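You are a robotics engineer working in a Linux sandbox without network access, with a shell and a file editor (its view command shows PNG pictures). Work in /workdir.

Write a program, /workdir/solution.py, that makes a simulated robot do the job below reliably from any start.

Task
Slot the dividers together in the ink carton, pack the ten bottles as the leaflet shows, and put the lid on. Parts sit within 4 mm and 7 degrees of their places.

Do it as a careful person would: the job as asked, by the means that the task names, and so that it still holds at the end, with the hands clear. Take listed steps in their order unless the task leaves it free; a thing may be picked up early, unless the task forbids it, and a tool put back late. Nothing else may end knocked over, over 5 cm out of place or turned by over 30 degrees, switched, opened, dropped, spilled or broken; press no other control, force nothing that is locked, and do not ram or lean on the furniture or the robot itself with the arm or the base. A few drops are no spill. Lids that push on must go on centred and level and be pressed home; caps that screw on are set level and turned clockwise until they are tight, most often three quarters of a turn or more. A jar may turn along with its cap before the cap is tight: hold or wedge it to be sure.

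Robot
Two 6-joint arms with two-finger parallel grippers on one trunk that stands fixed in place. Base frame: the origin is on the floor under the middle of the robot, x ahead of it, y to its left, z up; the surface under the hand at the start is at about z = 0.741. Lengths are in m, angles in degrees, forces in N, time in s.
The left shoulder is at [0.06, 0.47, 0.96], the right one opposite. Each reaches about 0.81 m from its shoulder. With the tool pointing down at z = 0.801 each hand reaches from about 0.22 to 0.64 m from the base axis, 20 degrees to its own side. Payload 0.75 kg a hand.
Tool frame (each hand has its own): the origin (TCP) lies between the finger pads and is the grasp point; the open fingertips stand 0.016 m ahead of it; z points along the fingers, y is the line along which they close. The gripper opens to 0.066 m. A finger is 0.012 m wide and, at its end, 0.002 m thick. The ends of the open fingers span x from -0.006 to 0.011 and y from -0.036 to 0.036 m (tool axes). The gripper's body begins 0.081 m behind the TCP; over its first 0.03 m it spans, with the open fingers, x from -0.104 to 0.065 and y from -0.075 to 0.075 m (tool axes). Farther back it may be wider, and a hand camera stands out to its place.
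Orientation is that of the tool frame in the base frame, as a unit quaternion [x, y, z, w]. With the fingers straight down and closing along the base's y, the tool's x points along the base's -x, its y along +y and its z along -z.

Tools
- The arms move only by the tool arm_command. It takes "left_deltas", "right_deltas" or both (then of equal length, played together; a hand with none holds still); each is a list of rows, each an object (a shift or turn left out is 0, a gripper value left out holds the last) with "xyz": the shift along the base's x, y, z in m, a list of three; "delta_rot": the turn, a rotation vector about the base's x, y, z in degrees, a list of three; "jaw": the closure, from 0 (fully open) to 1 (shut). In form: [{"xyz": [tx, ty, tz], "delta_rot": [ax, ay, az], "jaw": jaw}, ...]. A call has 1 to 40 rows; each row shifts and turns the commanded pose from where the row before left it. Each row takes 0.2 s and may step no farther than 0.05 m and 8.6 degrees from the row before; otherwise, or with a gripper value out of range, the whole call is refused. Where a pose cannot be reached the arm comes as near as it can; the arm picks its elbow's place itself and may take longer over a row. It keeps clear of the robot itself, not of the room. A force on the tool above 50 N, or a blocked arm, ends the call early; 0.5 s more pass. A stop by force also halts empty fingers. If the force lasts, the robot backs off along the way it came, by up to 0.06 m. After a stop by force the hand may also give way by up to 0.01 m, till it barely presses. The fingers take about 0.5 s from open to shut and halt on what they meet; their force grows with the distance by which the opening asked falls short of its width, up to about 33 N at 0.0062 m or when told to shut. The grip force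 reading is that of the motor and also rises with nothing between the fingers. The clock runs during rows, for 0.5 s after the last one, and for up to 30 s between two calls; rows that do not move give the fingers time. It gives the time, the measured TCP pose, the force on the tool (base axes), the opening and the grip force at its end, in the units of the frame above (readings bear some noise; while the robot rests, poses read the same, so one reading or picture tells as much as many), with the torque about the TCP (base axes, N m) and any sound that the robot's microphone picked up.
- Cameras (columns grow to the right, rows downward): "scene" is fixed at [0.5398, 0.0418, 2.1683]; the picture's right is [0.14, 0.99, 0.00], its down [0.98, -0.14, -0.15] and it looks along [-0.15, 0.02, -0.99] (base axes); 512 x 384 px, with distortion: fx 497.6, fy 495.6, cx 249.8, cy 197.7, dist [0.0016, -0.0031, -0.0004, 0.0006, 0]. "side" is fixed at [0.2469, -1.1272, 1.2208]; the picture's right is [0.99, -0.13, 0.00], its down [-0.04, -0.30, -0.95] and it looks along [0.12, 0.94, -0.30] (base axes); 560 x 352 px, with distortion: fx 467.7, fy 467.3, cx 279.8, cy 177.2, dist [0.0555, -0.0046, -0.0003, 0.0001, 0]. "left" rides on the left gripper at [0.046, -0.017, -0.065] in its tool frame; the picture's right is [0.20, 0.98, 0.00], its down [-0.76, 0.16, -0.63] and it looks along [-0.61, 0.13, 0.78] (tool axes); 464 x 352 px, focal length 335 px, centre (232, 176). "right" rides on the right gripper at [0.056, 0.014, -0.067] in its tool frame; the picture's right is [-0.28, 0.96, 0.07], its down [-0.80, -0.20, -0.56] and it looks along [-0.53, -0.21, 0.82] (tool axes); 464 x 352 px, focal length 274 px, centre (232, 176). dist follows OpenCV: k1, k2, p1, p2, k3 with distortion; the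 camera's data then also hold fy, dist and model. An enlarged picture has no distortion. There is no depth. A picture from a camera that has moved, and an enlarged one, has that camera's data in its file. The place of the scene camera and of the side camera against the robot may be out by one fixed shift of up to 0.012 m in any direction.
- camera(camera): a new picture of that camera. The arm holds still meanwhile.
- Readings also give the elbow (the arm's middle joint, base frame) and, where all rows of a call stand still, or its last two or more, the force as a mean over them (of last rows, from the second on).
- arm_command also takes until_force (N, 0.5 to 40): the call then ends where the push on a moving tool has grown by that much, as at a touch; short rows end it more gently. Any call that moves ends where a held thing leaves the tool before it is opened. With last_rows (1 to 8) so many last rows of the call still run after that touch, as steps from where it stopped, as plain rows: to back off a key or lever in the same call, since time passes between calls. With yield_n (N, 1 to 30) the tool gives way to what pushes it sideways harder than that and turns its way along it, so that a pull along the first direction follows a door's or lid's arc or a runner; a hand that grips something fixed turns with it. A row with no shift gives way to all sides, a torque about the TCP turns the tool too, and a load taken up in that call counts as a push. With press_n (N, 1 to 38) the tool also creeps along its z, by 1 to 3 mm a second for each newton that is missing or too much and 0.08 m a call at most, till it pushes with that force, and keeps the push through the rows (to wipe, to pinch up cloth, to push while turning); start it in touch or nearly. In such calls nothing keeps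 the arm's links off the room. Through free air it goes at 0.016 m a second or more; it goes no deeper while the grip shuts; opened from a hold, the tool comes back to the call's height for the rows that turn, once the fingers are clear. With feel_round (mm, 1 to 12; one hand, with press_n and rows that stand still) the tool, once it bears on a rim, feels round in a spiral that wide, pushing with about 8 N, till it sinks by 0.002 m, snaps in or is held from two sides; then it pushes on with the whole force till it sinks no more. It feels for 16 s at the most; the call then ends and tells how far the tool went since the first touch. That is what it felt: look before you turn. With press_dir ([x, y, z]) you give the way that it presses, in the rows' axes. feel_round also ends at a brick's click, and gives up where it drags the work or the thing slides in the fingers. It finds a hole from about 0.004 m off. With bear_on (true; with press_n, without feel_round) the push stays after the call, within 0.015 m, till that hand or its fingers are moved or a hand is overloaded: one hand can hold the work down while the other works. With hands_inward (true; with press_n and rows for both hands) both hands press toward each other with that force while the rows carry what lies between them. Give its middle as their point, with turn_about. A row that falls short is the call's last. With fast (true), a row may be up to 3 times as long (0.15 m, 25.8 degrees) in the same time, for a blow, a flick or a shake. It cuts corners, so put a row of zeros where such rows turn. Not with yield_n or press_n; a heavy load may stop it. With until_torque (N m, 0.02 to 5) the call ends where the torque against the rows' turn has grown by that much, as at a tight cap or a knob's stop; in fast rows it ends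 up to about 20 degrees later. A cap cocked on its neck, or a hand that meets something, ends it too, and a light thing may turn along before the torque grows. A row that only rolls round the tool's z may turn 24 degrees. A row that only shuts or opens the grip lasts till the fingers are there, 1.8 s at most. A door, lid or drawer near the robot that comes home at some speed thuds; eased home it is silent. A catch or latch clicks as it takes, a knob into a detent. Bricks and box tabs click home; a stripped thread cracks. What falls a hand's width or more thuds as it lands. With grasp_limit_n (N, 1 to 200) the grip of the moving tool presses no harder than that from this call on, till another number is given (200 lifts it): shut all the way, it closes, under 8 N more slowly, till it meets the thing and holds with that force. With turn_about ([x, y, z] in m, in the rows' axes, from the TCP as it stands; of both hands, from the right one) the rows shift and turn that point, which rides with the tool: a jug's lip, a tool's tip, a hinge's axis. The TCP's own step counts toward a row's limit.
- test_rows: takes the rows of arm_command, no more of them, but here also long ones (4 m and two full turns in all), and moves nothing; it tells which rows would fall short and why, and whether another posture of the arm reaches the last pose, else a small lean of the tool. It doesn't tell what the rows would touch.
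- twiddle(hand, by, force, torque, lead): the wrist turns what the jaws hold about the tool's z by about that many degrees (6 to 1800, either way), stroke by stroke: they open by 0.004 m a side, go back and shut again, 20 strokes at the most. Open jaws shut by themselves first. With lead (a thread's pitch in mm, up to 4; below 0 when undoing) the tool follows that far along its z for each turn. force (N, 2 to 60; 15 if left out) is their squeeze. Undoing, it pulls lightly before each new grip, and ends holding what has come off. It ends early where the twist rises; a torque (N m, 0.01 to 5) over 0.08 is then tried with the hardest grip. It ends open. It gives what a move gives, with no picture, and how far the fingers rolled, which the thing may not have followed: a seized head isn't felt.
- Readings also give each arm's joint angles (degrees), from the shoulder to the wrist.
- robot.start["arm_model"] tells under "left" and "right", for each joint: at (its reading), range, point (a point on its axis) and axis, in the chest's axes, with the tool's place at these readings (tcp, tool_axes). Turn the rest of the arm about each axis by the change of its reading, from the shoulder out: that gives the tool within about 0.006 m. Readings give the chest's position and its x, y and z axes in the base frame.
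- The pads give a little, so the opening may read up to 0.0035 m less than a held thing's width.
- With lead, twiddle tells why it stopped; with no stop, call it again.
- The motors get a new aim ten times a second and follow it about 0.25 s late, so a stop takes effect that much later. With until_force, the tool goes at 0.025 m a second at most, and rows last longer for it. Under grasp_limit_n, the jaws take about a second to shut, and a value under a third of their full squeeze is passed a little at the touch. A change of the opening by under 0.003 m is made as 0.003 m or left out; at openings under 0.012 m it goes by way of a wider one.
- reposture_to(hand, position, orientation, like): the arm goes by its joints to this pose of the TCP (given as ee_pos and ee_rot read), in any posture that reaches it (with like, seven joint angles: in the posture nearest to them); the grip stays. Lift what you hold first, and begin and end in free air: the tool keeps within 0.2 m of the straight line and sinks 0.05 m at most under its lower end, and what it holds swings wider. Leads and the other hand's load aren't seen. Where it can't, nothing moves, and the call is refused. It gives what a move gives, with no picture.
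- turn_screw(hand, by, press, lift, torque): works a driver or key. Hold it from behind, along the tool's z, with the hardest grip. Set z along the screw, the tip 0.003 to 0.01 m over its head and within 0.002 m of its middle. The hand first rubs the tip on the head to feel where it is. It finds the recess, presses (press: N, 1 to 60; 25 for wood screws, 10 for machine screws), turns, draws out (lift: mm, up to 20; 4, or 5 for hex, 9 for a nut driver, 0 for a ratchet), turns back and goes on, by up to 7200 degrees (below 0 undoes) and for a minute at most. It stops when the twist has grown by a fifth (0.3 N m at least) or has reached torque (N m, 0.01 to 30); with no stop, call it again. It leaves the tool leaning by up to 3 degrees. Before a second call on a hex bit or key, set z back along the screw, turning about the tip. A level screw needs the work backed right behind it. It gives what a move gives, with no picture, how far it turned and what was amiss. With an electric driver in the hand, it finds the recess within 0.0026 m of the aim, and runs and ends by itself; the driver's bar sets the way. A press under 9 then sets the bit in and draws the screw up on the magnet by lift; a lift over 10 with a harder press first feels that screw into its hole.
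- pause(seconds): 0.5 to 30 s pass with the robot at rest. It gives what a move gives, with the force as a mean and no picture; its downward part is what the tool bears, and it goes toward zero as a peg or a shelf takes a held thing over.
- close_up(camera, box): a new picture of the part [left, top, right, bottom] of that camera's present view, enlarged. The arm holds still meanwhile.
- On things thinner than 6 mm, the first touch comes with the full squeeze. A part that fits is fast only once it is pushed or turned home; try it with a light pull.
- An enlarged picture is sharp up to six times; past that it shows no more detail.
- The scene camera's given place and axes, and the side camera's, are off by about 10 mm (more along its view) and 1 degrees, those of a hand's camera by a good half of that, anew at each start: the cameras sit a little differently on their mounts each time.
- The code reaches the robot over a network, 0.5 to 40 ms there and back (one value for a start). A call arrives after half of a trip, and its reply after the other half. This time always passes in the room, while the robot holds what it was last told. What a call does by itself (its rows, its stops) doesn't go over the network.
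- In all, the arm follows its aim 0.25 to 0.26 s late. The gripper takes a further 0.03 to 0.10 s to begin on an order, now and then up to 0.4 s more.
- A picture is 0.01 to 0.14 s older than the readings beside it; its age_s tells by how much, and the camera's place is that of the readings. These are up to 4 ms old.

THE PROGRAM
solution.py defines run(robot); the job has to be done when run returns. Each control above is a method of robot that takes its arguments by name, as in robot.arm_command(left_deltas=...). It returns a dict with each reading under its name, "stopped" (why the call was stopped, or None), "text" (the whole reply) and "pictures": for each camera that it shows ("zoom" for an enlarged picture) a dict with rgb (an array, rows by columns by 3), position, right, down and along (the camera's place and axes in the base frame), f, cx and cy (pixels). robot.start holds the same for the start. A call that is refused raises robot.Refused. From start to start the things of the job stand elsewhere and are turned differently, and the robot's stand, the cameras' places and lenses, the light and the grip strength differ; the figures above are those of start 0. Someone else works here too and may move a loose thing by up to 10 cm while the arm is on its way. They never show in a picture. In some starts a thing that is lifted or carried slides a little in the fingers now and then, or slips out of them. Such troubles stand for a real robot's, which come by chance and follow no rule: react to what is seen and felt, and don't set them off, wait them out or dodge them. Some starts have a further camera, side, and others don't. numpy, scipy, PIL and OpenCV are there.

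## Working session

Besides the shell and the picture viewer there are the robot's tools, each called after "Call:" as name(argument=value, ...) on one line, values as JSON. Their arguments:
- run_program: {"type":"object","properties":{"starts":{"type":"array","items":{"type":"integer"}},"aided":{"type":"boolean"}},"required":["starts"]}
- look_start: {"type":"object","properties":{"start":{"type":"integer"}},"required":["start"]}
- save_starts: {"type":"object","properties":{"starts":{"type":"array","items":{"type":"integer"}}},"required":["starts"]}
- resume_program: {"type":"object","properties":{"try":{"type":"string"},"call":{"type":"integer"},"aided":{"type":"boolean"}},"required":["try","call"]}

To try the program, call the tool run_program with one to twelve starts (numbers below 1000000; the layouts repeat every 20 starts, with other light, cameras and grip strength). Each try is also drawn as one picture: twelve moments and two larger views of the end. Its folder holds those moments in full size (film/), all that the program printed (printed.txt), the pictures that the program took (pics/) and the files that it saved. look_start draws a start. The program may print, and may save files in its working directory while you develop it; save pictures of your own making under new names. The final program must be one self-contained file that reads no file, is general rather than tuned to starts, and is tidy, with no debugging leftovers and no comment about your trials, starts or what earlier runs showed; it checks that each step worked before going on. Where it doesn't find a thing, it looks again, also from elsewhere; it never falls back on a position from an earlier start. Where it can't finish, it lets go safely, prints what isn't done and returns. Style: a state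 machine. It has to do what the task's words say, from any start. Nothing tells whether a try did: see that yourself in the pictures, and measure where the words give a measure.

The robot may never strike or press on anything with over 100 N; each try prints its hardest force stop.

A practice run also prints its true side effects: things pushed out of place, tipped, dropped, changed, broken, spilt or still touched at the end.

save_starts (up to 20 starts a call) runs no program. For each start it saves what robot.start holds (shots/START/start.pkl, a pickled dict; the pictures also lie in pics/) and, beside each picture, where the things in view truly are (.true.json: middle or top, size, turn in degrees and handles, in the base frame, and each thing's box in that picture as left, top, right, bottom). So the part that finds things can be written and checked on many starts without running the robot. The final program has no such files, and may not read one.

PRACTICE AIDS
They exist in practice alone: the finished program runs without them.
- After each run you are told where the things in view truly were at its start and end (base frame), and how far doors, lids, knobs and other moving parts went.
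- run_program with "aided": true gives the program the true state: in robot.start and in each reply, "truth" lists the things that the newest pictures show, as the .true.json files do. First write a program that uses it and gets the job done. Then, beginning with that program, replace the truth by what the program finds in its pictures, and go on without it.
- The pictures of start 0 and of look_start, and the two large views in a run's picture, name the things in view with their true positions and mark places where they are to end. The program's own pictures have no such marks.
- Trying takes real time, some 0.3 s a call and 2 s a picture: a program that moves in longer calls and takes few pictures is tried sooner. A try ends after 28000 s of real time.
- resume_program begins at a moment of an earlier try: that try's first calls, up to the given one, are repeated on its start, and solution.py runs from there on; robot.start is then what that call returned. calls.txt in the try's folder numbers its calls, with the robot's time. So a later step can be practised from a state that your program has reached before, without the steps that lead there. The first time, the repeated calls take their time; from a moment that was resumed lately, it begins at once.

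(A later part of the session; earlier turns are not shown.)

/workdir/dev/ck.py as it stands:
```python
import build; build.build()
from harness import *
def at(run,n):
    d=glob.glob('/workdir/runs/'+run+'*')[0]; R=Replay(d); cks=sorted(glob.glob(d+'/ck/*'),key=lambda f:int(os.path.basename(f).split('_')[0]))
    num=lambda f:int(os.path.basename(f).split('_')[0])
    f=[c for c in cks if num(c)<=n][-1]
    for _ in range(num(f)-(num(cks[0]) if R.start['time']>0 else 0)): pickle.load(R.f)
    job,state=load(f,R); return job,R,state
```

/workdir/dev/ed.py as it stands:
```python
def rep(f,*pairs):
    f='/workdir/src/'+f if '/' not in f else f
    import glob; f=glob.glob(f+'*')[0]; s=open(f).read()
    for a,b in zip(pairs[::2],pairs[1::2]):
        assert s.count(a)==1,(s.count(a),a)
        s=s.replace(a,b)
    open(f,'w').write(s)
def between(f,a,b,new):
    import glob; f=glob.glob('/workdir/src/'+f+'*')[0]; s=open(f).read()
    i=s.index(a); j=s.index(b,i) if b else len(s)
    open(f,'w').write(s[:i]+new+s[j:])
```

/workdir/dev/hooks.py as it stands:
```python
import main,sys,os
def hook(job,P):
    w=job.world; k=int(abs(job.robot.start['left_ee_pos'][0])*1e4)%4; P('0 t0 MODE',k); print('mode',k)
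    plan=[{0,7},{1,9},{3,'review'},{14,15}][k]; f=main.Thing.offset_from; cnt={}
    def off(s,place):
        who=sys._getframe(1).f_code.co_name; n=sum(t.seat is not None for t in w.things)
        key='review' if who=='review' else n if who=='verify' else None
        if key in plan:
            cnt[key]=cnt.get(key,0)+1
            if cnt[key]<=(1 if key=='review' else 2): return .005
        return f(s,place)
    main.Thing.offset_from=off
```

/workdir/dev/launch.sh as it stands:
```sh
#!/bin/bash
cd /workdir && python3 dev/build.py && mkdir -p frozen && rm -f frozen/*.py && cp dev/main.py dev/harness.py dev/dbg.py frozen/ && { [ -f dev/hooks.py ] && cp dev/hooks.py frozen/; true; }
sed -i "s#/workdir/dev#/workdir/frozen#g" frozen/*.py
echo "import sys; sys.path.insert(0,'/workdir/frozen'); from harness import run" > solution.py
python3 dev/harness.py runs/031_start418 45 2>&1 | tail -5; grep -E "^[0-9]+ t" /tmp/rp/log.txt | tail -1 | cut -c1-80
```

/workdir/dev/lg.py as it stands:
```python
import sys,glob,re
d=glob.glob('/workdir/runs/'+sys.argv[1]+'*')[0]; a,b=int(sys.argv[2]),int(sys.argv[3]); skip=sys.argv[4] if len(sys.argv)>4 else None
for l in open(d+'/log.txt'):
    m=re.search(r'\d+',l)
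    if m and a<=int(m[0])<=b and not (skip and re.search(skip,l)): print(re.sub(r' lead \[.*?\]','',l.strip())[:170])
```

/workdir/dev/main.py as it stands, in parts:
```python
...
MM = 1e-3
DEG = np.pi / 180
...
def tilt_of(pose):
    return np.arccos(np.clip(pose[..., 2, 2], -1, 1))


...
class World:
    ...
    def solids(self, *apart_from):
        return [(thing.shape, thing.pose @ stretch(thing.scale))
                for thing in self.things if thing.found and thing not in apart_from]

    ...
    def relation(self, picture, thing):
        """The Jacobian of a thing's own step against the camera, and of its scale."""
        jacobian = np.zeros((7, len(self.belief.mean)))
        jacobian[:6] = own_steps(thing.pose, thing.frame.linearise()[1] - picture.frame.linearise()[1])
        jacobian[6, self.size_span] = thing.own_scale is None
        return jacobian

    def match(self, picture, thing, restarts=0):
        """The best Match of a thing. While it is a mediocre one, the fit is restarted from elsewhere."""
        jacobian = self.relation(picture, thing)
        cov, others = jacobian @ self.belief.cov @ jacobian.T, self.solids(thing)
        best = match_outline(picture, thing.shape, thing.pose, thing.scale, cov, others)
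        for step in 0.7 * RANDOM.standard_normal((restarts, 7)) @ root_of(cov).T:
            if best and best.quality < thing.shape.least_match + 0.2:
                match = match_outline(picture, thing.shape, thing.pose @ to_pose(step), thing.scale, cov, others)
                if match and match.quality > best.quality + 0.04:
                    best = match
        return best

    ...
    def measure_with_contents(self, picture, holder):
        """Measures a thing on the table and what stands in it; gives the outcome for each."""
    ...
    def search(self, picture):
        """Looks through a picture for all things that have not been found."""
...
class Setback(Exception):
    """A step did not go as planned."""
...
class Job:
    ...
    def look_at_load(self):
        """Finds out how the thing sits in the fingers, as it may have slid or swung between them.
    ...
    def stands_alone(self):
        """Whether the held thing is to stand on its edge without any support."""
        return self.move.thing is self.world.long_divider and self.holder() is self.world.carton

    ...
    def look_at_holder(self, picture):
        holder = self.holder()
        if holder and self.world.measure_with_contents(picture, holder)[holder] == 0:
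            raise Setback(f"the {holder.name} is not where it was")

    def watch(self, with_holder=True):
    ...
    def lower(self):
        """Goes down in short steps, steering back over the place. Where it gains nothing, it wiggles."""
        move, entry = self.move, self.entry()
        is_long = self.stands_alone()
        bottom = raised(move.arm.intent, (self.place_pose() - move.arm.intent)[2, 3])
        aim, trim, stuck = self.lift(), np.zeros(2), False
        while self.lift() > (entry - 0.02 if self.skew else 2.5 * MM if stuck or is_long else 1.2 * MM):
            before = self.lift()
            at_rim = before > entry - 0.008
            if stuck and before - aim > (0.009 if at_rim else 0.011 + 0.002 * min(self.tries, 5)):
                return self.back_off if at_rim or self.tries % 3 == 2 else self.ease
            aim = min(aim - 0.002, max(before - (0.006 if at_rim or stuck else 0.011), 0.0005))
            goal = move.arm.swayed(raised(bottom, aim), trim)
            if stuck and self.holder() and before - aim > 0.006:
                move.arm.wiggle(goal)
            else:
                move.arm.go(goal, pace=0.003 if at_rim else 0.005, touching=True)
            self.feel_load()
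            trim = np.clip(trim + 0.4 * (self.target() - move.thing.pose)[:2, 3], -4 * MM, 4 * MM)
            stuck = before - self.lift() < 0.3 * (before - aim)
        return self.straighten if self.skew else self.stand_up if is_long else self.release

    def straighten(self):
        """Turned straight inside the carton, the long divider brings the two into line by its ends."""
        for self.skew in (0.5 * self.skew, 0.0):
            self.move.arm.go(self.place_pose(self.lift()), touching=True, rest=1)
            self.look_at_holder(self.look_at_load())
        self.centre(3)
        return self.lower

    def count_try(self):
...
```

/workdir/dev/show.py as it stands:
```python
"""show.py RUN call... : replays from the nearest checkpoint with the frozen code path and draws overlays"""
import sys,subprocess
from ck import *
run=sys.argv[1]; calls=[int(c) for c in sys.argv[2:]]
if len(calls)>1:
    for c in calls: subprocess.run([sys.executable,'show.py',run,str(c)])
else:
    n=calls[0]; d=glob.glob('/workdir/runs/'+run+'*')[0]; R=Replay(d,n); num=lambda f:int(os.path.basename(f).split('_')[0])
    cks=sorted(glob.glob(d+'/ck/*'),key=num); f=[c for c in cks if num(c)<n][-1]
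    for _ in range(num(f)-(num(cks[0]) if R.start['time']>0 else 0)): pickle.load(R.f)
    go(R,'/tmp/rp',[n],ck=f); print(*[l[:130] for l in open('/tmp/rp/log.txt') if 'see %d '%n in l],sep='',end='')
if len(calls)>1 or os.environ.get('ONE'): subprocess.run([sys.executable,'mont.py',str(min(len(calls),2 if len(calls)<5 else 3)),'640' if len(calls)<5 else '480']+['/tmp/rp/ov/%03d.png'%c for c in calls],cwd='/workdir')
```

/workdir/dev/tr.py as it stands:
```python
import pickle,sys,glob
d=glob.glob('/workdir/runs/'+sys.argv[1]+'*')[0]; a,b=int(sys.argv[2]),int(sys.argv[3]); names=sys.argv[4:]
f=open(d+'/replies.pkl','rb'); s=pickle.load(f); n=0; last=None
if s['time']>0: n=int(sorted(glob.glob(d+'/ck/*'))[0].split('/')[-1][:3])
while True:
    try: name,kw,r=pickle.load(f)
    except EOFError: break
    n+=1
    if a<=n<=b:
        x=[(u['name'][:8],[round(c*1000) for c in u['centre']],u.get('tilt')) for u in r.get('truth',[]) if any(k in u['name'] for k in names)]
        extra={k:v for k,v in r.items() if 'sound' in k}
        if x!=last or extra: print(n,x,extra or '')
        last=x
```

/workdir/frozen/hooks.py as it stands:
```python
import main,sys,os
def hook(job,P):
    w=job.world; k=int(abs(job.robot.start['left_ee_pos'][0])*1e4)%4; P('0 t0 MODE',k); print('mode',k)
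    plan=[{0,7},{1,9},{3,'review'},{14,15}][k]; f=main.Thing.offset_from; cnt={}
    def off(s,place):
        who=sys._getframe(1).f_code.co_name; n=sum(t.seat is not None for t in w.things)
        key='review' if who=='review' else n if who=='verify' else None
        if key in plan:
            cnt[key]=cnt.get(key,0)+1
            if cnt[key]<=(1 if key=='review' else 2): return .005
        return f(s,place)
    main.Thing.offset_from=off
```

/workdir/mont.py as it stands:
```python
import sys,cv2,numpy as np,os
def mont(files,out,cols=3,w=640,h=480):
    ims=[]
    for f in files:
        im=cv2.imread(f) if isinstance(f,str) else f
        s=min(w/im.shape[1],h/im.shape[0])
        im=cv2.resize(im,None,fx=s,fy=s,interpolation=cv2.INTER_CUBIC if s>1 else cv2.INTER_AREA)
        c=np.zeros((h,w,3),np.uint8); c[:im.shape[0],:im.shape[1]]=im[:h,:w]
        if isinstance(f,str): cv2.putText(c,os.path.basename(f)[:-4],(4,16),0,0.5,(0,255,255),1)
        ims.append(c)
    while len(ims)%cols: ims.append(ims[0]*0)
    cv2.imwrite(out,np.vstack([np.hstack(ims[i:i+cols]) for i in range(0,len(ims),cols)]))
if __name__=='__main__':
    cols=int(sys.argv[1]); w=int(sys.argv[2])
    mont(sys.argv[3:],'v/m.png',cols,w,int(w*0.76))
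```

```bash
cd /workdir/dev && export OMP_NUM_THREADS=1 && python3 tr.py 037_start808 78 88 carton; python3 lg.py 037_start807 72 104 'short|bottle' | cut -c1-130 | head -50; python3 tr.py 037_start807 72 104 carton
```

```text
78 [('ink cart', [309, 46, 768], 0)] 
83 [('ink cart', [295, 64, 768], 0)] 
mv 72 l [371.4 186.1 802.7] off [-0.4 0.4 -1.4 0.2 0.2 0] -+++-- gap 2.1 F [-0.5 0.9 4.9]
72 t172 GRASP>take_up
mv 73 l [371.6 185.8 825.1] off [-0.2 0 -1 0.2 0.2 0.2] ---++- gap 2.1 F [1 -0.1 -7.2]
mv 74 l [370.3 185.6 908.3] off [-1 0.5 -2.1 0.3 0 0.2] ---++- gap 2.1 F [0.8 -0.5 -6.7]
74 t174 TAKE_UP>carry
mv 75 l [353.3 38.4 903.9] off [0.1 1.1 -6.5 0.7 0.3 0.1] -+-+++ gap 2.1 F [-10.1 14.8 -2.6]
75 t179 CARRY>align
mv 76 l [351.9 37.8 832] off [-1.2 0.5 -6.5 0.6 0.2 -0.4] -+++-+ gap 2.1 F [0.6 -2 3.4]
mv 77 l [353.2 36.9 821.6] off [0.1 -0.4 0.2 -0.1 0 0.1] +++--- gap 2.1 F [0 -0.7 3.7]
mv 78 l [354.2 37.2 810] off [1.1 -0.1 -0.4 0 0 0.2] +++--+ gap 2.1 F [1.1 -1.2 4.1]
78 t183 ALIGN>lower est [1.1 -0.2 5.6 0 0 0.2]
mv 79 l [354.1 37.5 808.1] off [-0.1 0.3 3.2 -0.1 -0.1 0.1] +++--+ gap 2.1 F [0.4 -0.2 8.6]
mv 80 l [354.5 37.3 807.9] off [0.6 0.1 5 -0.2 -0.3 0] -++--+ gap 2.1 F [3.5 -3.9 13.9]
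mv 81 l [354.9 37.3 808] off [1.6 0 7 -0.4 -0.5 0] -++--+ gap 2.1 F [4.2 -3.1 16.3]
mv 82 l [355.1 37.4 808] off [2.6 0.1 9 -0.5 -0.6 0.1] -++--+ gap 2.1 F [5 -4 18.7]
mv 83 l [355 37.3 808] off [3.4 0 11 -0.7 -0.8 0] -++--+ gap 2.1 F [-6.9 11 16.4]
83 t187 LOWER>back_off est [2.4 -0.3 3.1 -0.3 -0.5 0]
mv 84 l [351.2 38.7 847.3] off [-1.9 1.4 -2.2 0.1 0.2 -0.2] ----++ gap 2.1 F [0.3 -1.3 -7.8]
84 t189 BACK_OFF>carry
mv 85 l [352 37.3 910.4] off [-1.1 0 -0.1 -0.4 -0.1 -0.2] ---++- gap 2.1 F [1.2 -1.4 -6.4]
85 t190 CARRY>align
mv 86 l [353.6 36.7 837.6] off [0.4 -0.6 -0.9 0.5 0.2 0.1] -+++-- gap 2.1 F [1 -1.8 4.5]
mv 87 l [352.8 37.1 820.1] off [-0.3 -0.2 -1.3 0.1 0 0] -++--+ gap 2.1 F [-0.6 0.4 4]
mv 88 l [354.4 37.9 810.6] off [1.3 0.6 0.2 -0.1 0 -0.1] +++--+ gap 2.1 F [0.7 -2.2 3]
88 t194 ALIGN>lower est [1.3 0.6 6.2 -0.1 0 -0.1]
mv 89 l [355.2 37.7 807.9] off [0.8 -0.2 3 -0.2 -0.1 0] +++--+ gap 2.1 F [0.3 0.1 7]
mv 90 l [355.4 37.7 807.9] off [1.8 0 5 -0.3 -0.2 0.1] -++--+ gap 2.1 F [4.1 -3 15]
mv 91 l [355.6 37.6 807.9] off [2.9 0 6.9 -0.4 -0.4 0.2] -++--+ gap 2.1 F [6.5 -4.7 17]
mv 92 l [355.7 37.6 807.9] off [4.1 0.2 8.9 -0.8 -0.7 0.3] -++--+ gap 2.1 F [5.2 -3.3 18.1]
mv 93 l [355.6 37.5 807.9] off [4.9 0.1 10.9 -0.9 -0.7 0.4] -++--+ gap 2.1 F [0.3 4.5 17]
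93 t198 LOWER>back_off est [2.9 -0.3 3.1 -0.5 -0.4 0]
mv 94 l [352.9 37.6 848.1] off [-0.2 0.3 -1.4 0.2 0 0.1] +---+- gap 2.1 F [0.8 -1.1 -7.2]
94 t200 BACK_OFF>carry
mv 95 l [352.9 38.2 908.5] off [-0.2 0.9 -2 0 -0.1 0.2] +---++ gap 2.1 F [0.9 -2 -6.6]
95 t201 CARRY>align
mv 96 l [353.3 36.6 837.6] off [0.2 -0.7 -0.9 0 0.1 0] +++--+ gap 2.1 F [0.7 -0.7 3.4]
mv 97 l [353.5 37.2 821.4] off [0.4 -0.1 0 0 0 -0.1] ++++-+ gap 2.1 F [1.5 -1.5 3.8]
mv 98 r [249.4 -88.6 958.5] off [1.8 -1.2 -3.4 -0.7 0 -0.4] ++---+ gap 65.9 F [-2.8 -6.6 0.1]
see 99 carton q0.80 n502 [-0.7 -0.6 -3.4 -0.5 -0.1 0] sd [0.3 0.3 0.4 0.2 0.2 0.1]
mv 100 r [219.8 -677 1031.1] off [-0.2 3 1.1 -0.7 -0.2 0.3] --+++- gap 65.9 F [4.9 -4.4 -0.1]
mv 101 l [351.7 39.2 810.9] off [-1.4 1.1 -2.5 0.6 0.3 -0.1] +++--+ gap 2.1 F [-2.8 4.5 2.9]
101 t219 ALIGN>lower est [-1.7 1.8 3.7 0.6 0.3 -0.1]
mv 102 l [352.3 38.3 809.7] off [0.6 -0.9 1.8 -0.2 -0.2 0] +++--+ gap 2.1 F [1.5 -2.7 3.6]
mv 103 l [352.3 38.3 808.4] off [0.2 -0.7 2.5 -0.2 -0.1 -0.1] +++--+ gap 2.1 F [-4.3 5.5 5.4]
103 t221 LOWER>release est [-1 0.8 1.1 0.3 0.1 -0.2]
mv 104 l [352.3 38.3 808.4] off [0.2 -0.7 2.5 -0.2 -0.1 -0.1] +++--+ gap 20.2 F [1.2 -2.2 0.6]
72 [('ink cart', [384, 142, 779], 0)] 
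73 [('ink cart', [384, 142, 801], 0)] 
74 [('ink cart', [383, 142, 884], 0)] 
75 [('ink cart', [322, 41, 875], 1)] 
76 [('ink cart', [321, 41, 803], 1)] 
77 [('ink cart', [323, 39, 792], 0)] 
78 [('ink cart', [323, 39, 780], 0)] 
79 [('ink cart', [323, 40, 779], 0)] 
80 [('ink cart', [323, 39, 779], 1)] 
81 [('ink cart', [324, 39, 780], 1)] 
84 [('ink cart', [320, 41, 818], 1)] 
85 [('ink cart', [322, 39, 881], 0)] 
86 [('ink cart', [323, 39, 808], 1)] 
87 [('ink cart', [322, 39, 791], 1)] 
88 [('ink cart', [324, 40, 781], 1)] 
89 [('ink cart', [324, 40, 779], 0)] 
90 [('ink cart', [325, 40, 779], 0)] 
94 [('ink cart', [322, 40, 819], 0)] 
95 [('ink cart', [322, 40, 879], 0)] 
96 [('ink cart', [323, 39, 808], 0)] 
97 [('ink cart', [323, 39, 792], 0)] 
98 [('ink cart', [323, 40, 792], 0)] 
101 [('ink cart', [321, 42, 782], 1)] 
102 [('ink cart', [321, 41, 781], 0)] 
103 [('ink cart', [321, 41, 780], 0)] 
104 [('ink cart', [321, 41, 779], 0)] 
```

```bash
cd /workdir/dev && export OMP_NUM_THREADS=1 && python3 lg.py 037_start811 634 706 'short|bottle|long' | cut -c1-130 | head -90; python3 tr.py 037_start811 650 704 carton lid | head -40
```

```text
see 634 carton q0.80 n288 [1.6 -0.5 -0.1 0 0 0] sd [0.3 0.1 0.2 0.1 0.1 0.1]
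634 t908 REVIEW>choose
634 t908 CHOOSE>inspect left lid cost 0.9 at [469.4 517.8] -> seat [0 0 0] q [-59.7 41.6 66.3 2.4 72.2 87.8] tilt 0
mv 635 l [470.6 514.7 877] off [0.7 -0.5 -2.4 0.8 -0.3 0.2] ++++++ gap 66.1 F [1.8 -1.2 3.7]
see 636 lid q0.95 n316 [-0.2 0.2 0.1 0 0 -0.2] sd [0.3 0.1 0.2 0.1 0.1 0.1]
636 t913 INSPECT>grasp
mv 637 l [470.7 515.3 855.5] off [0.6 -0.1 1.2 0.3 -0.3 -0.1] +++--+ gap 29.9 F [3 -1.4 3.9]
mv 638 l [471 516 835.5] off [0.9 0.5 -0.8 -0.2 0 0] +++--+ gap 29.9 F [2.9 -0.8 5]
mv 639 l [470.5 516.1 814.1] off [0.4 0.7 -0.3 0.3 0 0.1] -+++-- gap 29.9 F [3.2 1 5]
mv 640 l [469.6 515 809.4] off [-0.5 -0.5 0.1 0 -0.2 0] +++--+ gap 29.9 F [2.4 0 4.4]
mv 641 l [469.6 515 809] off [0 0 -0.4 0 0.1 0] +++--+ gap 6.4 F [1.7 -1.1 4.6]
641 t917 GRASP>take_up
mv 642 l [467.8 515.1 829.6] off [-1.8 0.1 -1.9 -0.5 0.7 -0.1] +---++ gap 6.4 F [-1.2 -1.1 -8.6]
mv 643 l [468.1 515.8 913.1] off [-2 0.3 -2.2 -0.2 0.3 -0.2] +---++ gap 6.4 F [0.1 0.2 -8.5]
643 t920 TAKE_UP>carry
mv 644 l [327 18.3 909.1] off [-1.8 1.9 -6.3 0.2 -0.4 0] -+--++ gap 6.4 F [-9.9 17.1 -3.7]
644 t926 CARRY>align
see 645 lid q0.89 n133 [-0.3 -0.1 0.7 -0.1 -0.1 0] sd [1 0.1 0.1 0.1 0.3 0.1]
mv 646 r [245.7 -137.9 983.7] off [0.6 -0.9 0.5 0 0 -0.3] +++--+ gap 66.1 F [0.9 0.1 5.6]
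see 647 carton q0.61 n219 [0.8 1.1 -0.1 0 0 -0.2] sd [0.8 0.2 0.3 0.1 0.1 0.1]
see 647 lid q0.91 n356 [0.6 0.5 -0.6 0 0.1 -0.1] sd [0.3 0.2 0.3 0.2 0.1 0.1]
mv 648 l [329.1 15.2 902.5] off [0.4 -0.4 -0.2 0.3 -0.2 0] ++---+ gap 6.4 F [-9.9 15 -2.3]
mv 649 l [330.1 14.5 886.4] off [1.4 -1.1 0.6 -0.3 -0.1 0.2] +++--+ gap 6.4 F [1.9 -2.5 3.9]
see 650 lid q0.89 n133 [-0.6 -0.4 0.6 0 -0.1 0.1] sd [1 0.1 0.1 0.1 0.3 0.1]
see 651 lid q0.83 n317 [-0.1 0.3 -0.7 0 0.3 -0.2] sd [0.5 0.4 0.4 0.3 0.2 0.1]
mv 652 r [218.8 -677.9 1032.1] off [-1.2 2.1 2.1 -0.7 -0.4 0.2] ---++- gap 66.1 F [1.7 -2.5 -5.8]
mv 653 l [329.3 14.5 874.9] off [1 -0.7 0.1 -0.2 -0.2 0] -++--+ gap 6.4 F [2.2 -2.4 3.9]
mv 654 l [328 15.9 874.9] off [-0.6 0.8 0 0.2 0.2 0] -0+-+- gap 6.4 F [4.5 -5.6 -1.3]
mv 655 l [327.7 15.3 874.7] off [-0.6 -0.1 -0.2 0.1 0 0] -0+--- gap 6.4 F [4.2 -8.4 0.3]
mv 656 l [327.7 15.3 874.7] off [-0.5 0.1 0 0.1 0 0] +0+--- gap 6.4 F [2 -2.1 -1.2]
mv 657 l [327.7 15.3 874.7] off [-0.5 0.1 0 0.1 0 0] +0+--- gap 6.4 F [0.3 -0.5 -1.8]
mv 658 l [328.1 15.5 874.7] off [-0.1 0.3 0 0.1 0 0.1] +0+--- gap 6.4 F [0.1 -2.1 -0.5]
658 t947 ALIGN>lower est [0 -0.5 20.6 -0.1 0 0.1]
mv 659 l [329.9 14.5 869.8] off [1.9 -1 1.1 -0.6 -0.1 0] +++--- gap 6.4 F [1.8 -4.4 6.4]
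mv 660 l [329.9 14.1 868.5] off [2.5 -1.8 4.7 -0.7 -0.2 0.1] +++--- gap 6.4 F [-0.6 -0.9 7.3]
mv 661 l [329.3 15.1 865] off [2.4 -1.3 3.2 -0.7 -0.3 0.1] +++-+- gap 6.4 F [1.7 -1.4 4.2]
mv 662 l [329.6 14.7 864] off [3.1 -1.9 5 -0.9 -0.4 0.1] +++--- gap 6.4 F [2.3 -4.3 8.4]
mv 663 l [327.9 15.8 858.6] off [1.9 -1.1 1.7 -0.4 -0.4 -0.4] +++-+- gap 6.4 F [-1.7 3.3 3.9]
mv 664 l [327.9 15.8 858.6] off [1.8 -0.9 4 -0.3 -0.3 -0.4] +++--- gap 6.4 F [-7.4 12.2 5.7]
mv 665 l [329.3 14.4 858] off [3.1 -2 5.4 -1 -0.5 0] +++-+- gap 6.4 F [1 -1.6 8.3]
mv 666 l [329.4 14.1 857.9] off [3.6 -2.8 7.2 -1.1 -0.6 0] +++-+- gap 6.4 F [-2.1 1.7 8]
mv 667 l [329.4 14.2 857.6] off [4.1 -3.2 9 -1.3 -0.9 -0.1] +++-+- gap 6.4 F [0.5 -3.9 11.6]
mv 668 l [329.3 13.7 857.5] off [4.5 -4.2 10.9 -1.5 -1 0.1] +++-+- gap 6.4 F [2.1 -3.8 13.1]
mv 669 l [329.5 14.4 857.5] off [4.9 -4.2 12.9 -1.6 -1 -0.1] +++-+- gap 6.4 F [-3.5 4.9 13.8]
669 t972 LOWER>ease est [-0.7 2 3.5 0.5 0.2 -0.2]
mv 670 l [329.9 15.1 862.8] off [1.6 -0.1 -0.7 0.2 -0.1 -0.4] +---+- gap 6.4 F [-3.2 3.6 -7.7]
see 671 lid q0.84 n80 [1.1 -13.5 2.9 -12 -0.3 0.4] sd [1.3 0.1 0.1 0.1 0.3 0.1]
mv 672 l [330.8 15.6 864.3] off [2.4 -1.2 0.3 0.1 -0.4 -0.1] +-++-+ gap 6.4 F [7.9 -13.9 -1.2]
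672 t976 EASE>lower
mv 673 l [331.8 14.1 861.9] off [3.5 -2.6 3.5 -0.8 -0.9 -0.1] ++++-+ gap 6.4 F [2.3 -4.7 8.4]
mv 674 l [331.1 15.8 858.7] off [4.3 -1.9 3.2 -0.5 -1 -0.1] -+++++ gap 6.4 F [1.8 -2.9 6.6]
mv 675 l [330.5 15.9 856.8] off [5 -2 4.4 -0.7 -1.1 0] -+++-+ gap 6.4 F [3.5 -6.2 8]
mv 676 l [330.7 15.4 855.7] off [5.9 -2.8 5.4 -1 -1.2 0.2] -+++-+ gap 6.4 F [4 -4.8 11.9]
mv 677 l [330.5 15.4 855.4] off [5.7 -3.3 7.2 -1 -1.3 -0.2] ++++++ gap 6.4 F [-0.9 0 13.5]
mv 678 l [330.6 15.2 855.4] off [5.7 -4 9.3 -1.2 -1.4 -0.1] ++++++ gap 6.4 F [1.9 -5.3 15.2]
mv 679 l [330.8 14.9 855.1] off [5.9 -4.8 11 -1.5 -1.6 -0.2] ++++++ gap 6.4 F [-0.9 0.7 15.6]
mv 680 l [331 14.5 855.2] off [6.1 -5.2 13.1 -1.6 -1.6 -0.1] ++++++ gap 6.4 F [0 -1 14.6]
mv 681 l [331.8 13.3 855.1] off [6.8 -6.4 15 -2 -2 -0.3] ++++++ gap 6.4 F [0.8 -2.4 17.8]
681 t994 LOWER>ease est [-2.2 6.5 2.8 1.4 0.7 -0.4]
mv 682 l [329.8 17.6 858] off [1.5 0.9 -3.2 0.5 -0.5 -0.5] +--+++ gap 6.4 F [-0.8 -0.3 -8.7]
mv 683 l [329.6 18 862.4] off [1.3 1.2 -4.8 0.6 -0.4 -0.5] +--+++ gap 6.4 F [-0.7 0.3 -8.2]
see 684 lid q0.85 n91 [-0.4 -15.6 2.8 -14.1 -0.8 -0.1] sd [1.5 0.1 0.1 0.1 0.3 0.2]
mv 685 l [329.8 17.2 864.7] off [3.3 0 0.8 0.1 -0.8 -0.1] --++-- gap 6.4 F [7 -12.3 -2.4]
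685 t999 EASE>lower
mv 686 l [330.4 16.2 860.4] off [3.9 -1 1.6 -0.4 -1.1 0] -+++-- gap 6.4 F [-1.1 1.6 6.7]
mv 687 l [330.1 14.9 858.5] off [5.5 -2.5 4.5 -1 -1.5 0.1] -+++-- gap 6.4 F [2.1 -1.7 7]
mv 688 l [328 16.7 854.2] off [4.9 -1.5 2.9 -0.6 -1.3 0.1] -++++- gap 6.4 F [0.6 0.4 10.1]
mv 689 l [328.1 16.4 854.1] off [5 -1.9 5 -0.7 -1.4 0.3] -+++-- gap 6.4 F [2 -2.3 10.1]
mv 690 l [328.6 15.8 853.9] off [5.5 -2.6 6.8 -0.9 -1.6 0.3] -+++-- gap 6.4 F [1.7 -1 13.6]
mv 691 l [328.7 14.8 853.8] off [5.5 -4.1 8.9 -1.4 -1.6 -0.1] +++++- gap 6.4 F [-0.6 -1.8 12.4]
mv 692 l [329.7 14.3 853.7] off [6.4 -5.6 11.1 -1.8 -1.9 -0.4] +++++- gap 6.4 F [0.7 -3.2 13.5]
mv 693 l [329.9 14.3 853.5] off [6.5 -5.6 12.9 -1.7 -1.8 -0.2] +++++- gap 6.4 F [-2.8 3.7 15.1]
mv 694 l [330.9 13.5 853.5] off [7.5 -6.4 14.9 -2.1 -2.1 -0.2] +++++- gap 6.4 F [1.9 -4.2 16.5]
mv 695 l [331.1 13 853.3] off [7.7 -6.9 16.7 -2.2 -2.3 0] +++++- gap 6.4 F [-2.9 3.4 18]
695 t1019 LOWER>release est [-3 8 2.5 1.7 0.9 -0.1]
mv 696 l [332 12.1 853.5] off [5.5 -5.1 14.5 -1.7 -1.9 -0.2] +-++-- gap 6.4 F [3.6 -8.5 7.5]
mv 697 l [330.8 15 854.5] off [4.3 -2.1 3.5 -0.5 -1.2 -0.2] +--++- gap 6.4 F [-0.6 0.3 -4.6]
mv 698 l [331.2 15.6 854.6] off [4.8 -1.5 3.6 -0.4 -1.2 0] +--++- gap 30.2 F [2.6 -3.8 -3.4]
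mv 699 l [322.1 33.7 897.7] off [3.5 -1.1 -1.3 -0.2 -0.7 -0.1] --+-++ gap 30.2 F [7.1 -12.1 -4.3]
mv 700 l [313.8 43.7 916.7] off [0.3 1.3 -0.1 0 -0.1 0] --+-++ gap 66.1 F [7.1 -12.5 -3.4]
700 t1025 RELEASE>verify
see 701 lid q0.77 n313 [-1.5 -10.5 5.7 -12.9 0 -0.5] sd [0.6 0.3 0.3 0.2 0.3 0.2]
mv 702 l [301.3 31.3 927.8] off [1.3 1.5 -5.2 0.8 -0.1 -0.3] -+-++- gap 66.1 F [-4.2 15.1 -2]
see 703 lid q0.80 n320 [-1.2 -0.3 0.2 -0.1 -0.1 -0.1] sd [0.3 0.3 0.3 0.1 0.2 0.2]
mv 704 l [321.2 75.4 944.6] off [3.1 -0.5 -0.4 0.1 0.2 -0.8] +-+--- gap 66.1 F [10 -11.8 -1.3]
see 705 lid q0.81 n355 [1.3 -0.6 -0.5 -0.1 -0.1 0.2] sd [0.3 0.2 0.2 0.2 0.2 0.2]
PRINT 705 Setback: the lid does not sit right.
mv 706 l [321.3 75.4 944.6] off [0 0 0 0 0 0.1] +-+--- gap 66.1 F [10.5 -11.3 -0.4]
706 t1035 RECOVER>survey
650 [('ink cart', [336, 21, 768], 0)] 
661 [('ink cart', [333, 25, 768], 0)] 
663 [('ink cart', [329, 30, 768], 0)] 
669 [('ink cart', [329, 31, 767], 0)] 
670 [('ink cart', [329, 31, 768], 0)] 
672 [('ink cart', [330, 30, 768], 0)] 
674 [('ink cart', [328, 35, 768], 0)] 
675 [('ink cart', [327, 36, 768], 0)] 
677 [('ink cart', [326, 37, 767], 0)] 
679 [('ink cart', [326, 36, 767], 0)] 
680 [('ink cart', [327, 36, 767], 0)] 
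682 [('ink cart', [327, 36, 768], 0)] 
685 [('ink cart', [329, 33, 768], 0)] 
687 [('ink cart', [328, 34, 768], 0)] 
688 [('ink cart', [325, 38, 768], 0)] 
693 [('ink cart', [325, 37, 767], 0)] 
695 [('ink cart', [326, 37, 767], 0)] 
696 [('ink cart', [326, 37, 768], 0)] 
```

```bash
cd /workdir/dev && cat > lidn.py <<'E'
import glob,re,sys
for a in sys.argv[1:]:
  o=[]
  for d in sorted(glob.glob('/workdir/runs/'+a+'*')):
    try: L=open(d+'/log.txt').read().split('\n')
    except: continue
    on=False; s=''
    for l in L:
        m=re.search(r'>(inspect|steady) \w+ (.*) cost',l)
        if m: on=m[2]=='lid'
        m=re.match(r'(\d+) t\d+ (ALIGN|LOWER|EASE)>',l)
        if on and m:
            if m[2]=='LOWER': s+=' %d'%(int(m[1])-n0)
            n0=int(m[1])
    if s: o.append(d.split('start')[1]+':'+s)
  print(a,' | '.join(o))
E
python3 lidn.py 029 030 031 032 036 037; export OMP_NUM_THREADS=1; python3 show.py 037_start811 647 651 701
```

```text
029 
030 300: 4 | 301: 4 | 308: 4 | 311: 3 | 314: 4 | 315: 5 | 316: 6 | 317: 5 5 5 5
031 418: 6
032 402: 3 | 403: 4 | 404: 4 | 405: 7 | 406: 3 | 407: 6 | 409: 5 | 410: 3 | 412: 3 | 413: 4 | 511: 3 | 519: 4
036 609: 7 | 614: 5 | 616: 5 | 703: 4 | 704: 6 | 706: 4 | 707: 4 | 710: 7 | 718: 5 | 719: 4
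037 800: 5 | 801: 5 | 802: 4 | 803: 4 | 805: 4 5 | 807: 4 | 808: 6 4 | 811: 11 9 10 4 | 812: 5 | 815: 4
    see 647 carton q0.61 n220 [0.8 1.1 -0.1 0 0 -0.2] sd [0.8 0.2 0.3 0.1 0.1 0.1] 
    see 647 lid q0.91 n356 [0.6 0.5 -0.6 0 0.1 -0.1] sd [0.3 0.2 0.3 0.2 0.1 0.1] 
    see 651 lid q0.83 n317 [-0.1 0.3 -0.7 0 0.3 -0.2] sd [0.5 0.4 0.4 0.3 0.2 0.1] 
    see 701 lid q0.57 n319 [0 0 0 0 0 0] sd [1.3 1.1 1.5 1 1 0.7] FAIL
```

View /workdir/v/m.png

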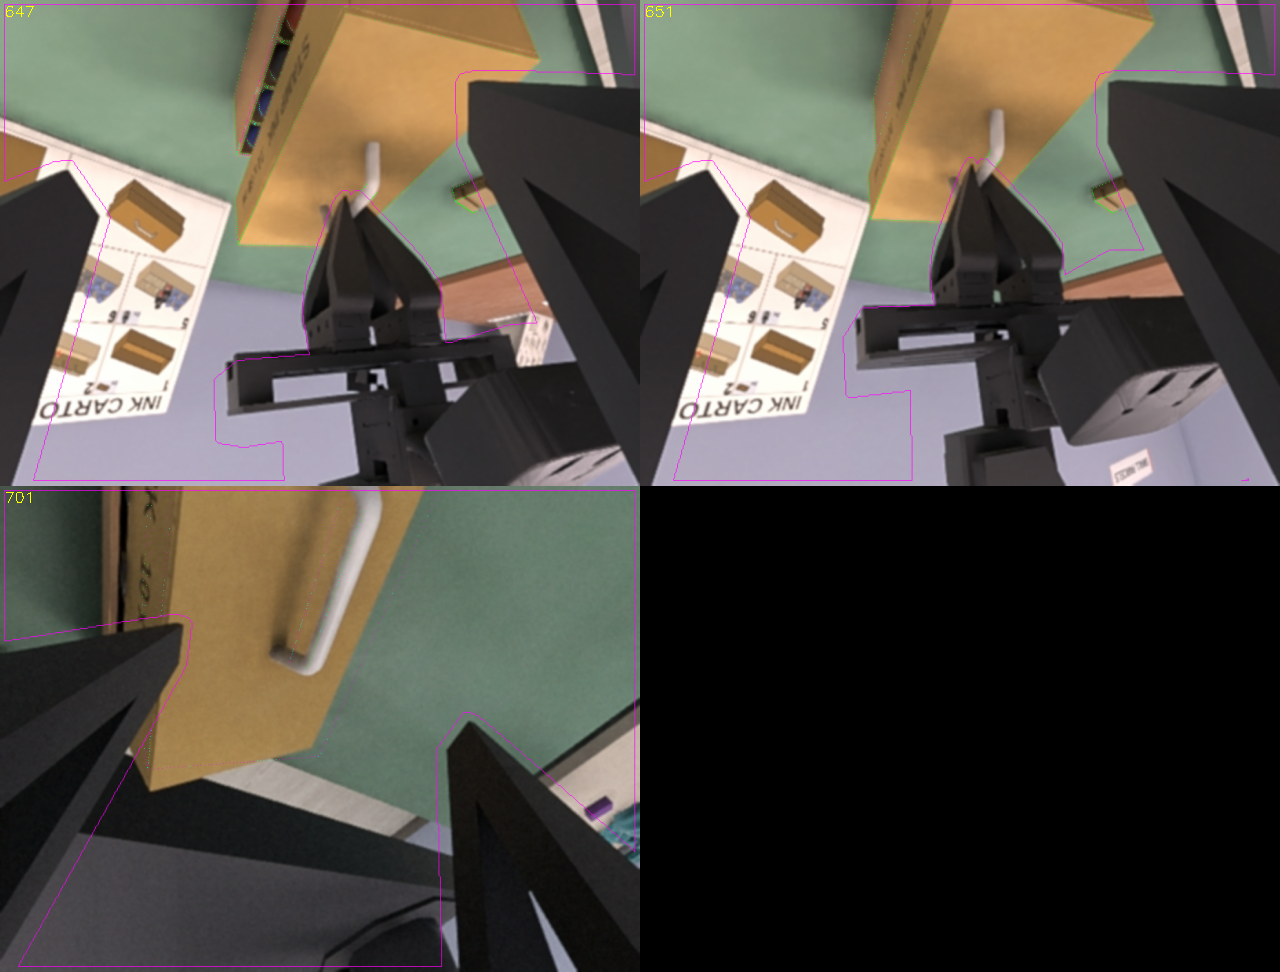

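```bash
cd /workdir/dev && export OMP_NUM_THREADS=1 && python3 lg.py 037_start808 204 330 'mv|short' | cut -c1-140 | head -60; python3 lg.py 037_start808 204 216 'short' | cut -c1-140;  python3 tr.py 037_start808 204 216 long rack
```

```text
204 t377 CARRY>align
see 205 long divider q0.77 n102 [2 -0.1 0.1 -0.1 -2.2 0] sd [0.9 0.2 0.7 0.2 1.1 0.2]
see 208 long divider q0.75 n91 [-0.6 0 -0.3 0 0.7 0] sd [0.8 0.1 0.7 0.2 1 0.2]
210 t382 ALIGN>lower est [0.1 -0.6 19.6 0 -0.2 0]
215 t393 LOWER>back_off est [2.4 -4.3 12.5 -0.7 -1.3 -0.6]
216 t395 BACK_OFF>carry
217 t399 CARRY>align
see 218 long divider q0.78 n100 [0.3 0 0.4 0 -0.3 0] sd [0.8 0.2 0.7 0.2 1 0.2]
see 221 long divider q0.76 n90 [0.4 0 -0.2 0 -0.4 0] sd [0.9 0.2 0.7 0.2 1.1 0.2]
225 t406 ALIGN>lower est [-0.2 0.5 21 0.3 -0.3 -0.1]
229 t414 LOWER>back_off est [0.9 -4.8 12.9 -0.9 -1.1 -0.4]
230 t416 BACK_OFF>carry
231 t417 CARRY>align
see 232 long divider q0.77 n101 [1.4 0 0.5 0 -1.5 0] sd [1 0.2 0.7 0.2 1.2 0.2]
see 235 long divider q0.77 n95 [-1.5 0 -0.4 0 1.5 0.1] sd [0.8 0.2 0.7 0.2 1 0.2]
see 237 rack q0.67 n74 [1.3 -1.3 0.1 0 0 0.2] sd [0.5 0.4 0.5 0.1 0.1 0.4]
240 t436 ALIGN>lower est [0.4 0 19 0.2 -0.1 -0.1]
244 t445 LOWER>back_off est [2.1 -4.2 12.7 -0.8 -0.8 -0.4]
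245 t446 BACK_OFF>carry
246 t450 CARRY>align
see 247 long divider q0.77 n102 [0.9 0 0.2 0 -1 -0.1] sd [0.9 0.2 0.7 0.2 1.1 0.2]
see 250 long divider q0.77 n95 [-1.2 0 -0.2 0 1.3 0.1] sd [0.9 0.1 0.7 0.2 1.1 0.2]
see 252 rack q0.54 n58 [1.6 -1.1 0.1 0 0 0.4] sd [0.6 0.5 0.4 0.1 0.1 0.4]
255 t469 ALIGN>lower est [0.2 0.2 19.7 0.2 0.1 0]
260 t480 LOWER>back_off est [0.4 -3.3 12.7 -0.8 -0.9 -0.5]
261 t482 BACK_OFF>carry
262 t486 CARRY>align
see 263 long divider q0.77 n101 [1.6 0 0.3 0.1 -1.8 -0.1] sd [0.8 0.2 0.7 0.2 1.1 0.2]
see 266 long divider q0.51 n86 [-12.9 -0.1 -7.8 0 16.8 0.3] sd [0.7 0.1 1.1 0.1 1 0.2]
see 268 rack q0.57 n75 [1.3 2 0.2 0 0 -0.2] sd [0.6 0.5 0.4 0.1 0.1 0.3]
273 t506 ALIGN>lower est [-0.6 0.2 19.5 -0.3 0.3 -0.1]
278 t518 LOWER>back_off est [1.5 -2.2 12.7 -1.1 -0.7 -1]
279 t519 BACK_OFF>carry
280 t520 CARRY>align
see 281 long divider q0.76 n100 [8 0 10.7 0 -14 -0.2] sd [0.8 0.2 0.7 0.2 1.1 0.2]
see 284 long divider q0.78 n86 [-0.2 0 -0.2 0 0.1 0] sd [0.7 0.1 0.7 0.2 0.9 0.2]
see 286 rack q0.61 n63 [0.4 0.3 0 0 0 0] sd [0.6 0.4 0.4 0.1 0.1 0.4]
288 t539 ALIGN>lower est [-0.7 0.1 20.7 0.1 -0.3 -0.1]
293 t550 LOWER>back_off est [1.2 -3.3 12.9 -1 -1 -0.7]
294 t552 BACK_OFF>carry
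295 t553 CARRY>align
see 296 long divider q0.78 n100 [0.6 0 0.3 0 -0.7 0] sd [0.9 0.2 0.7 0.2 1.1 0.2]
see 299 long divider q0.76 n87 [-1 0 -0.4 0 0.9 0] sd [0.8 0.1 0.7 0.2 1 0.2]
see 301 rack q0.58 n51 [1 0.6 0.1 0 0 0] sd [0.6 0.5 0.4 0.1 0.1 0.4]
305 t573 ALIGN>lower est [-0.1 -0.1 17.9 -0.1 0 0.1]
309 t581 LOWER>back_off est [1.7 -4.9 12.7 -1 -0.9 -0.3]
310 t583 BACK_OFF>carry
311 t584 CARRY>align
see 312 long divider q0.52 n98 [-10.1 0 -7.9 0 13.4 0.2] sd [0.7 0.1 1.2 0.1 1 0.2]
see 315 long divider q0.80 n140 [7.9 0 10.3 -0.1 -13.2 -0.2] sd [0.8 0.1 0.7 0.2 1 0.2]
see 317 rack q0.59 n71 [1.4 -0.9 0.1 0 0 0.2] sd [0.4 0.6 0.4 0.1 0.1 0.4]
321 t604 ALIGN>lower est [-0.4 -0.1 21.8 -0.2 0.4 0.1]
324 t607 LOWER>release est [0.8 0.3 0 -0.4 0 -0.1]
327 t611 RELEASE>verify
see 328 rack q0.77 n100 [-0.3 -3.4 0 0 0 -0.1] sd [0.2 0.1 0.2 0.1 0.1 0.2]
see 328 long divider q0.76 n421 [0.4 -3.4 0.1 -0.2 -0.1 -0.2] sd [0.3 0.1 0.5 0.1 0.4 0.1]
see 328 long divider q0.78 n410 [0 0 0 0 0 0] sd [0.2 0.1 0.3 0.1 0.2 0.1]
328 t611 VERIFY>choose est [-0.4 3.4 0.1 0.3 0.1 -0.2]
328 t611 CHOOSE>inspect left long divider cost 3.9 at [451.8 212.8] -> seat [0 0 0] q [-60.8 41 80.5 3.4 66.8 24.7] tilt 10
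see 330 rack q0.88 n77 [0.2 0.1 0.1 0 0 -0.1] sd [0.1 0.1 0.2 0.1 0.1 0.1]
mv 204 l [441.7 200.1 883.5] off [-1.4 2.9 -2.2 -0.8 0.2 -2.6] -+-+++ gap 1.7 F [-9.7 11.3 -0.7]
204 t377 CARRY>align
see 205 long divider q0.77 n102 [2 -0.1 0.1 -0.1 -2.2 0] sd [0.9 0.2 0.7 0.2 1.1 0.2]
mv 206 l [442.6 198.8 831.9] off [-0.7 1.3 -2.4 0.2 0 -0.8] -+-++- gap 1.7 F [-9.1 10.4 3.1]
mv 207 l [443.1 196.7 816.6] off [-0.3 -0.7 -0.7 -0.1 0 -0.4] ++---- gap 1.7 F [-9.4 10.4 4.1]
see 208 long divider q0.75 n91 [-0.6 0 -0.3 0 0.7 0] sd [0.8 0.1 0.7 0.2 1 0.2]
mv 209 l [443.3 196.2 807] off [0 -1.1 0.3 0.3 -0.3 0.1] ++---- gap 1.7 F [-8.4 10.5 4.3]
mv 210 l [443.8 197 806.9] off [0.5 0.2 0 -0.2 0 -0.1] +0--++ gap 1.7 F [-1 0.4 -2.6]
210 t382 ALIGN>lower est [0.1 -0.6 19.6 0 -0.2 0]
mv 211 l [445 196.5 802.5] off [1.2 -0.5 1.5 -0.3 -0.3 0] ++-+-- gap 1.7 F [-7 9 5.4]
mv 212 l [445.6 196.8 801.1] off [2.2 -0.6 4.2 -0.4 -0.4 -0.3] ++-+-- gap 1.7 F [-4.4 4.5 7.3]
mv 213 l [446.7 196.8 800.4] off [3.9 -0.9 5.1 -0.1 -0.9 -0.5] ++-+-- gap 1.7 F [-3 1.6 8.5]
mv 214 l [447.3 196.1 800.2] off [5.4 -1.7 6.3 -0.4 -1.1 -0.8] ++-+-- gap 1.7 F [-8.1 10.1 8.9]
mv 215 l [447.2 196.8 799.7] off [5.5 -1.4 7.6 -0.2 -1.2 -0.9] ++-+-- gap 1.7 F [-1.8 1.3 10.3]
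215 t393 LOWER>back_off est [2.4 -4.3 12.5 -0.7 -1.3 -0.6]
mv 216 l [443.3 196 846.1] off [0 -1.3 0.3 -0.6 -0.1 -1.1] +---++ gap 1.7 F [4.2 -4.2 -5.9]
216 t395 BACK_OFF>carry
204 [('long div', [445, 215, 870], 4)] 
206 [('long div', [446, 215, 819], 1)] 
207 [('long div', [447, 213, 803], 1)] 
209 [('long div', [447, 212, 794], 1)] 
210 [('long div', [447, 213, 793], 2)] 
211 [('long div', [448, 212, 789], 2)] 
212 [('long div', [449, 212, 788], 2)] 
213 [('long div', [450, 213, 787], 1)] 
214 [('long div', [451, 212, 787], 1)] 
215 [('long div', [451, 213, 787], 0)] 
216 [('long div', [447, 212, 832], 2)] 
```

```bash
cd /workdir/dev && export OMP_NUM_THREADS=1 && rm hooks.py && python3 - <<'E'
from ed import *
rep('40','''    def match(self, picture, thing, restarts=0):''','''    def doubt(self, picture, thing):
        """The covariance that goes with that relation."""
        jacobian = self.relation(picture, thing)
        return jacobian @ self.belief.cov @ jacobian.T

    def match(self, picture, thing, restarts=0):''','''        jacobian = self.relation(picture, thing)
        cov, others = jacobian @ self.belief.cov @ jacobian.T, self.solids(thing)
''','''        cov, others = self.doubt(picture, thing), self.solids(thing)
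''')
rep('70','''        holder = self.holder()
        if holder and self.world.measure_with_contents(picture, holder)[holder] == 0:
            raise Setback(f"the {holder.name} is not where it was")
''','''        """If the holder has been moved, it is not enough to see its sides: they do not show how far along it went."""
        holder, world = self.holder(), self.world
        if holder and (world.measure_with_contents(picture, holder)[holder] == 0
                       or np.trace(world.doubt(picture, holder)[:2, :2]) > (6 * MM) ** 2):
            raise Setback(f"the {holder.name} is not where it was")
''','''            self.look_at_holder(self.look_at_load())
''','''            self.look_at_holder(self.look_at_load())
            if tilt_of(self.move.thing.pose) > 7 * DEG:
                raise Setback("the long divider has caught on the rim")
''','''        is_long = self.stands_alone()
''','''        is_long, near_enough = self.stands_alone(), 2.5 * MM if self.holder() else 5 * MM
''','2.5 * MM if stuck or is_long else 1.2 * MM','near_enough if stuck or is_long else 1.2 * MM',
'at_rim = before > entry - 0.008','at_rim = before > entry - 0.008 or move.thing is self.world.lid')
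E
cd .. && dev/launch.sh; awk 'length>120' dev/main.py; ls runs/037_start808/ck | sed -n 14,26p; ls runs/037_start811/ck | grep -E '^6[345]'
```

```text
2286 lines
44 t128 INSPECT>grasp 
073_187.1_carry.pkl
074_192.2_align.pkl
077_196.6_lower.pkl
078_197.7_release.pkl
081_202.3_verify.pkl
082_202.3_choose.pkl
084_208.2_pull_rack.pkl
092_215.4_take_up.pkl
095_217.9_carry.pkl
096_220.0_align.pkl
101_224.1_lower.pkl
107_232.2_straighten.pkl
114_237.6_lower.pkl
634_907.7_choose.pkl
636_912.8_grasp.pkl
641_917.4_take_up.pkl
643_919.9_carry.pkl
644_926.4_align.pkl
658_947.2_lower.pkl
```

Call:
resume_program(try="runs/037_start808", call=96, aided=true)

```text
start 808: the program ran to its end; ended at 868 s after 513 calls; force stops 0; side effects: none; picture: runs/038_start808/film.png
truly, at the start (base frame, m): ink carton middle [0.546, 0.006, 0.768], turned -94.0 degrees; long divider middle [0.44, 0.219, 0.773], turned 60.0 degrees; short divider middle [0.316, 0.289, 0.773], turned -120.0 degrees; short divider middle [0.347, 0.272, 0.773], turned 60.0 degrees; short divider middle [0.378, 0.254, 0.773], turned 60.0 degrees; short divider middle [0.409, 0.236, 0.773], turned 60.0 degrees; ink bottle middle [0.553, -0.271, 0.779], turned 39.0 degrees; ink bottle middle [0.428, -0.035, 0.779], turned 11.0 degrees; ink bottle middle [0.302, -0.118, 0.779], turned 88.0 degrees; ink bottle middle [0.349, -0.259, 0.779], turned 169.0 degrees; ink bottle middle [0.394, 0.043, 0.779], turned 178.0 degrees; ink bottle middle [0.479, -0.161, 0.779], turned 81.0 degrees; ink bottle middle [0.328, -0.003, 0.779], turned 77.0 degrees; ink bottle middle [0.423, -0.259, 0.779], turned -161.0 degrees; ink bottle middle [0.416, -0.183, 0.779], turned -150.0 degrees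; ink bottle middle [0.431, -0.114, 0.779], turned -29.0 degrees
truly, at the end (base frame, m): ink carton middle [0.296, 0.062, 0.768], turned -88.0 degrees; long divider middle [0.296, 0.062, 0.769], turned 91.0 degrees; short divider middle [0.297, 0.041, 0.769], turned 1.0 degrees; short divider middle [0.298, -0.003, 0.769], turned -178.0 degrees; short divider middle [0.296, 0.084, 0.769], turned 178.0 degrees; short divider middle [0.295, 0.127, 0.769], turned -179.0 degrees; ink bottle middle [0.275, 0.105, 0.783], turned 69.0 degrees; ink bottle middle [0.273, 0.15, 0.783], turned 103.0 degrees; ink bottle middle [0.274, 0.062, 0.783], turned 69.0 degrees; ink bottle middle [0.276, -0.025, 0.783], turned -180.0 degrees; ink bottle middle [0.276, 0.018, 0.783], turned -172.0 degrees; ink bottle middle [0.316, 0.105, 0.783], turned 82.0 degrees; ink bottle middle [0.317, 0.149, 0.783], turned 77.0 degrees; ink bottle middle [0.319, 0.062, 0.783], turned -160.0 degrees; ink bottle middle [0.319, 0.018, 0.783], turned -129.0 degrees; ink bottle middle [0.321, -0.024, 0.783], turned -8.0 degrees
resumed /workdir/runs/037_start808/ck/096_220.0_align.pkl
100 Setback: the carton is not where it was.
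609 The carton is packed and its lid is on.
packed 16 cpu 46
```

Call:
resume_program(try="runs/037_start811", call=658, aided=true)

```text
start 811: the program ran to its end; ended at 976 s after 16 calls; force stops 0; side effects: none; picture: runs/039_start811/film.png
truly, at the start (base frame, m): ink carton middle [0.485, 0.207, 0.768], turned 53.0 degrees; long divider middle [0.349, 0.41, 0.772], turned 91.0 degrees; short divider middle [0.215, 0.408, 0.772], turned 91.0 degrees; short divider middle [0.249, 0.409, 0.772], turned 91.0 degrees; short divider middle [0.282, 0.409, 0.772], turned 91.0 degrees; short divider middle [0.316, 0.41, 0.772], turned 91.0 degrees; ink bottle middle [0.565, -0.346, 0.778], turned 44.0 degrees; ink bottle middle [0.347, 0.176, 0.778], turned 80.0 degrees; ink bottle middle [0.526, -0.206, 0.778], turned 177.0 degrees; ink bottle middle [0.29, -0.018, 0.778], turned 8.0 degrees; ink bottle middle [0.305, -0.307, 0.778], turned 54.0 degrees; ink bottle middle [0.359, -0.185, 0.778], turned 135.0 degrees; ink bottle middle [0.302, -0.098, 0.778], turned 38.0 degrees; ink bottle middle [0.299, 0.039, 0.778], turned -4.0 degrees; ink bottle middle [0.44, -0.127, 0.778], turned -129.0 degrees; ink bottle middle [0.294, 0.164, 0.778], turned -175.0 degrees
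truly, at the end (base frame, m): ink carton middle [0.336, 0.022, 0.768], turned 30.0 degrees; long divider middle [0.336, 0.022, 0.769], turned 30.0 degrees; short divider middle [0.354, 0.032, 0.769], turned -59.0 degrees; short divider middle [0.319, 0.011, 0.769], turned -60.0 degrees; short divider middle [0.284, -0.009, 0.769], turned 120.0 degrees; short divider middle [0.39, 0.053, 0.769], turned 120.0 degrees; ink bottle middle [0.382, 0.026, 0.782], turned 104.0 degrees; ink bottle middle [0.417, 0.047, 0.782], turned 120.0 degrees; ink bottle middle [0.325, 0.038, 0.782], turned -143.0 degrees; ink bottle middle [0.255, -0.002, 0.782], turned -2.0 degrees; ink bottle middle [0.276, -0.038, 0.782], turned 34.0 degrees; ink bottle middle [0.36, 0.061, 0.782], turned 136.0 degrees; ink bottle middle [0.397, 0.08, 0.782], turned 87.0 degrees; ink bottle middle [0.348, 0.005, 0.782], turned -34.0 degrees; ink bottle middle [0.29, 0.018, 0.782], turned -118.0 degrees; ink bottle middle [0.311, -0.017, 0.782], turned 144.0 degrees
resumed /workdir/runs/037_start811/ck/658_947.2_lower.pkl
674 The carton is packed and its lid is on.
packed 16 cpu 0
```

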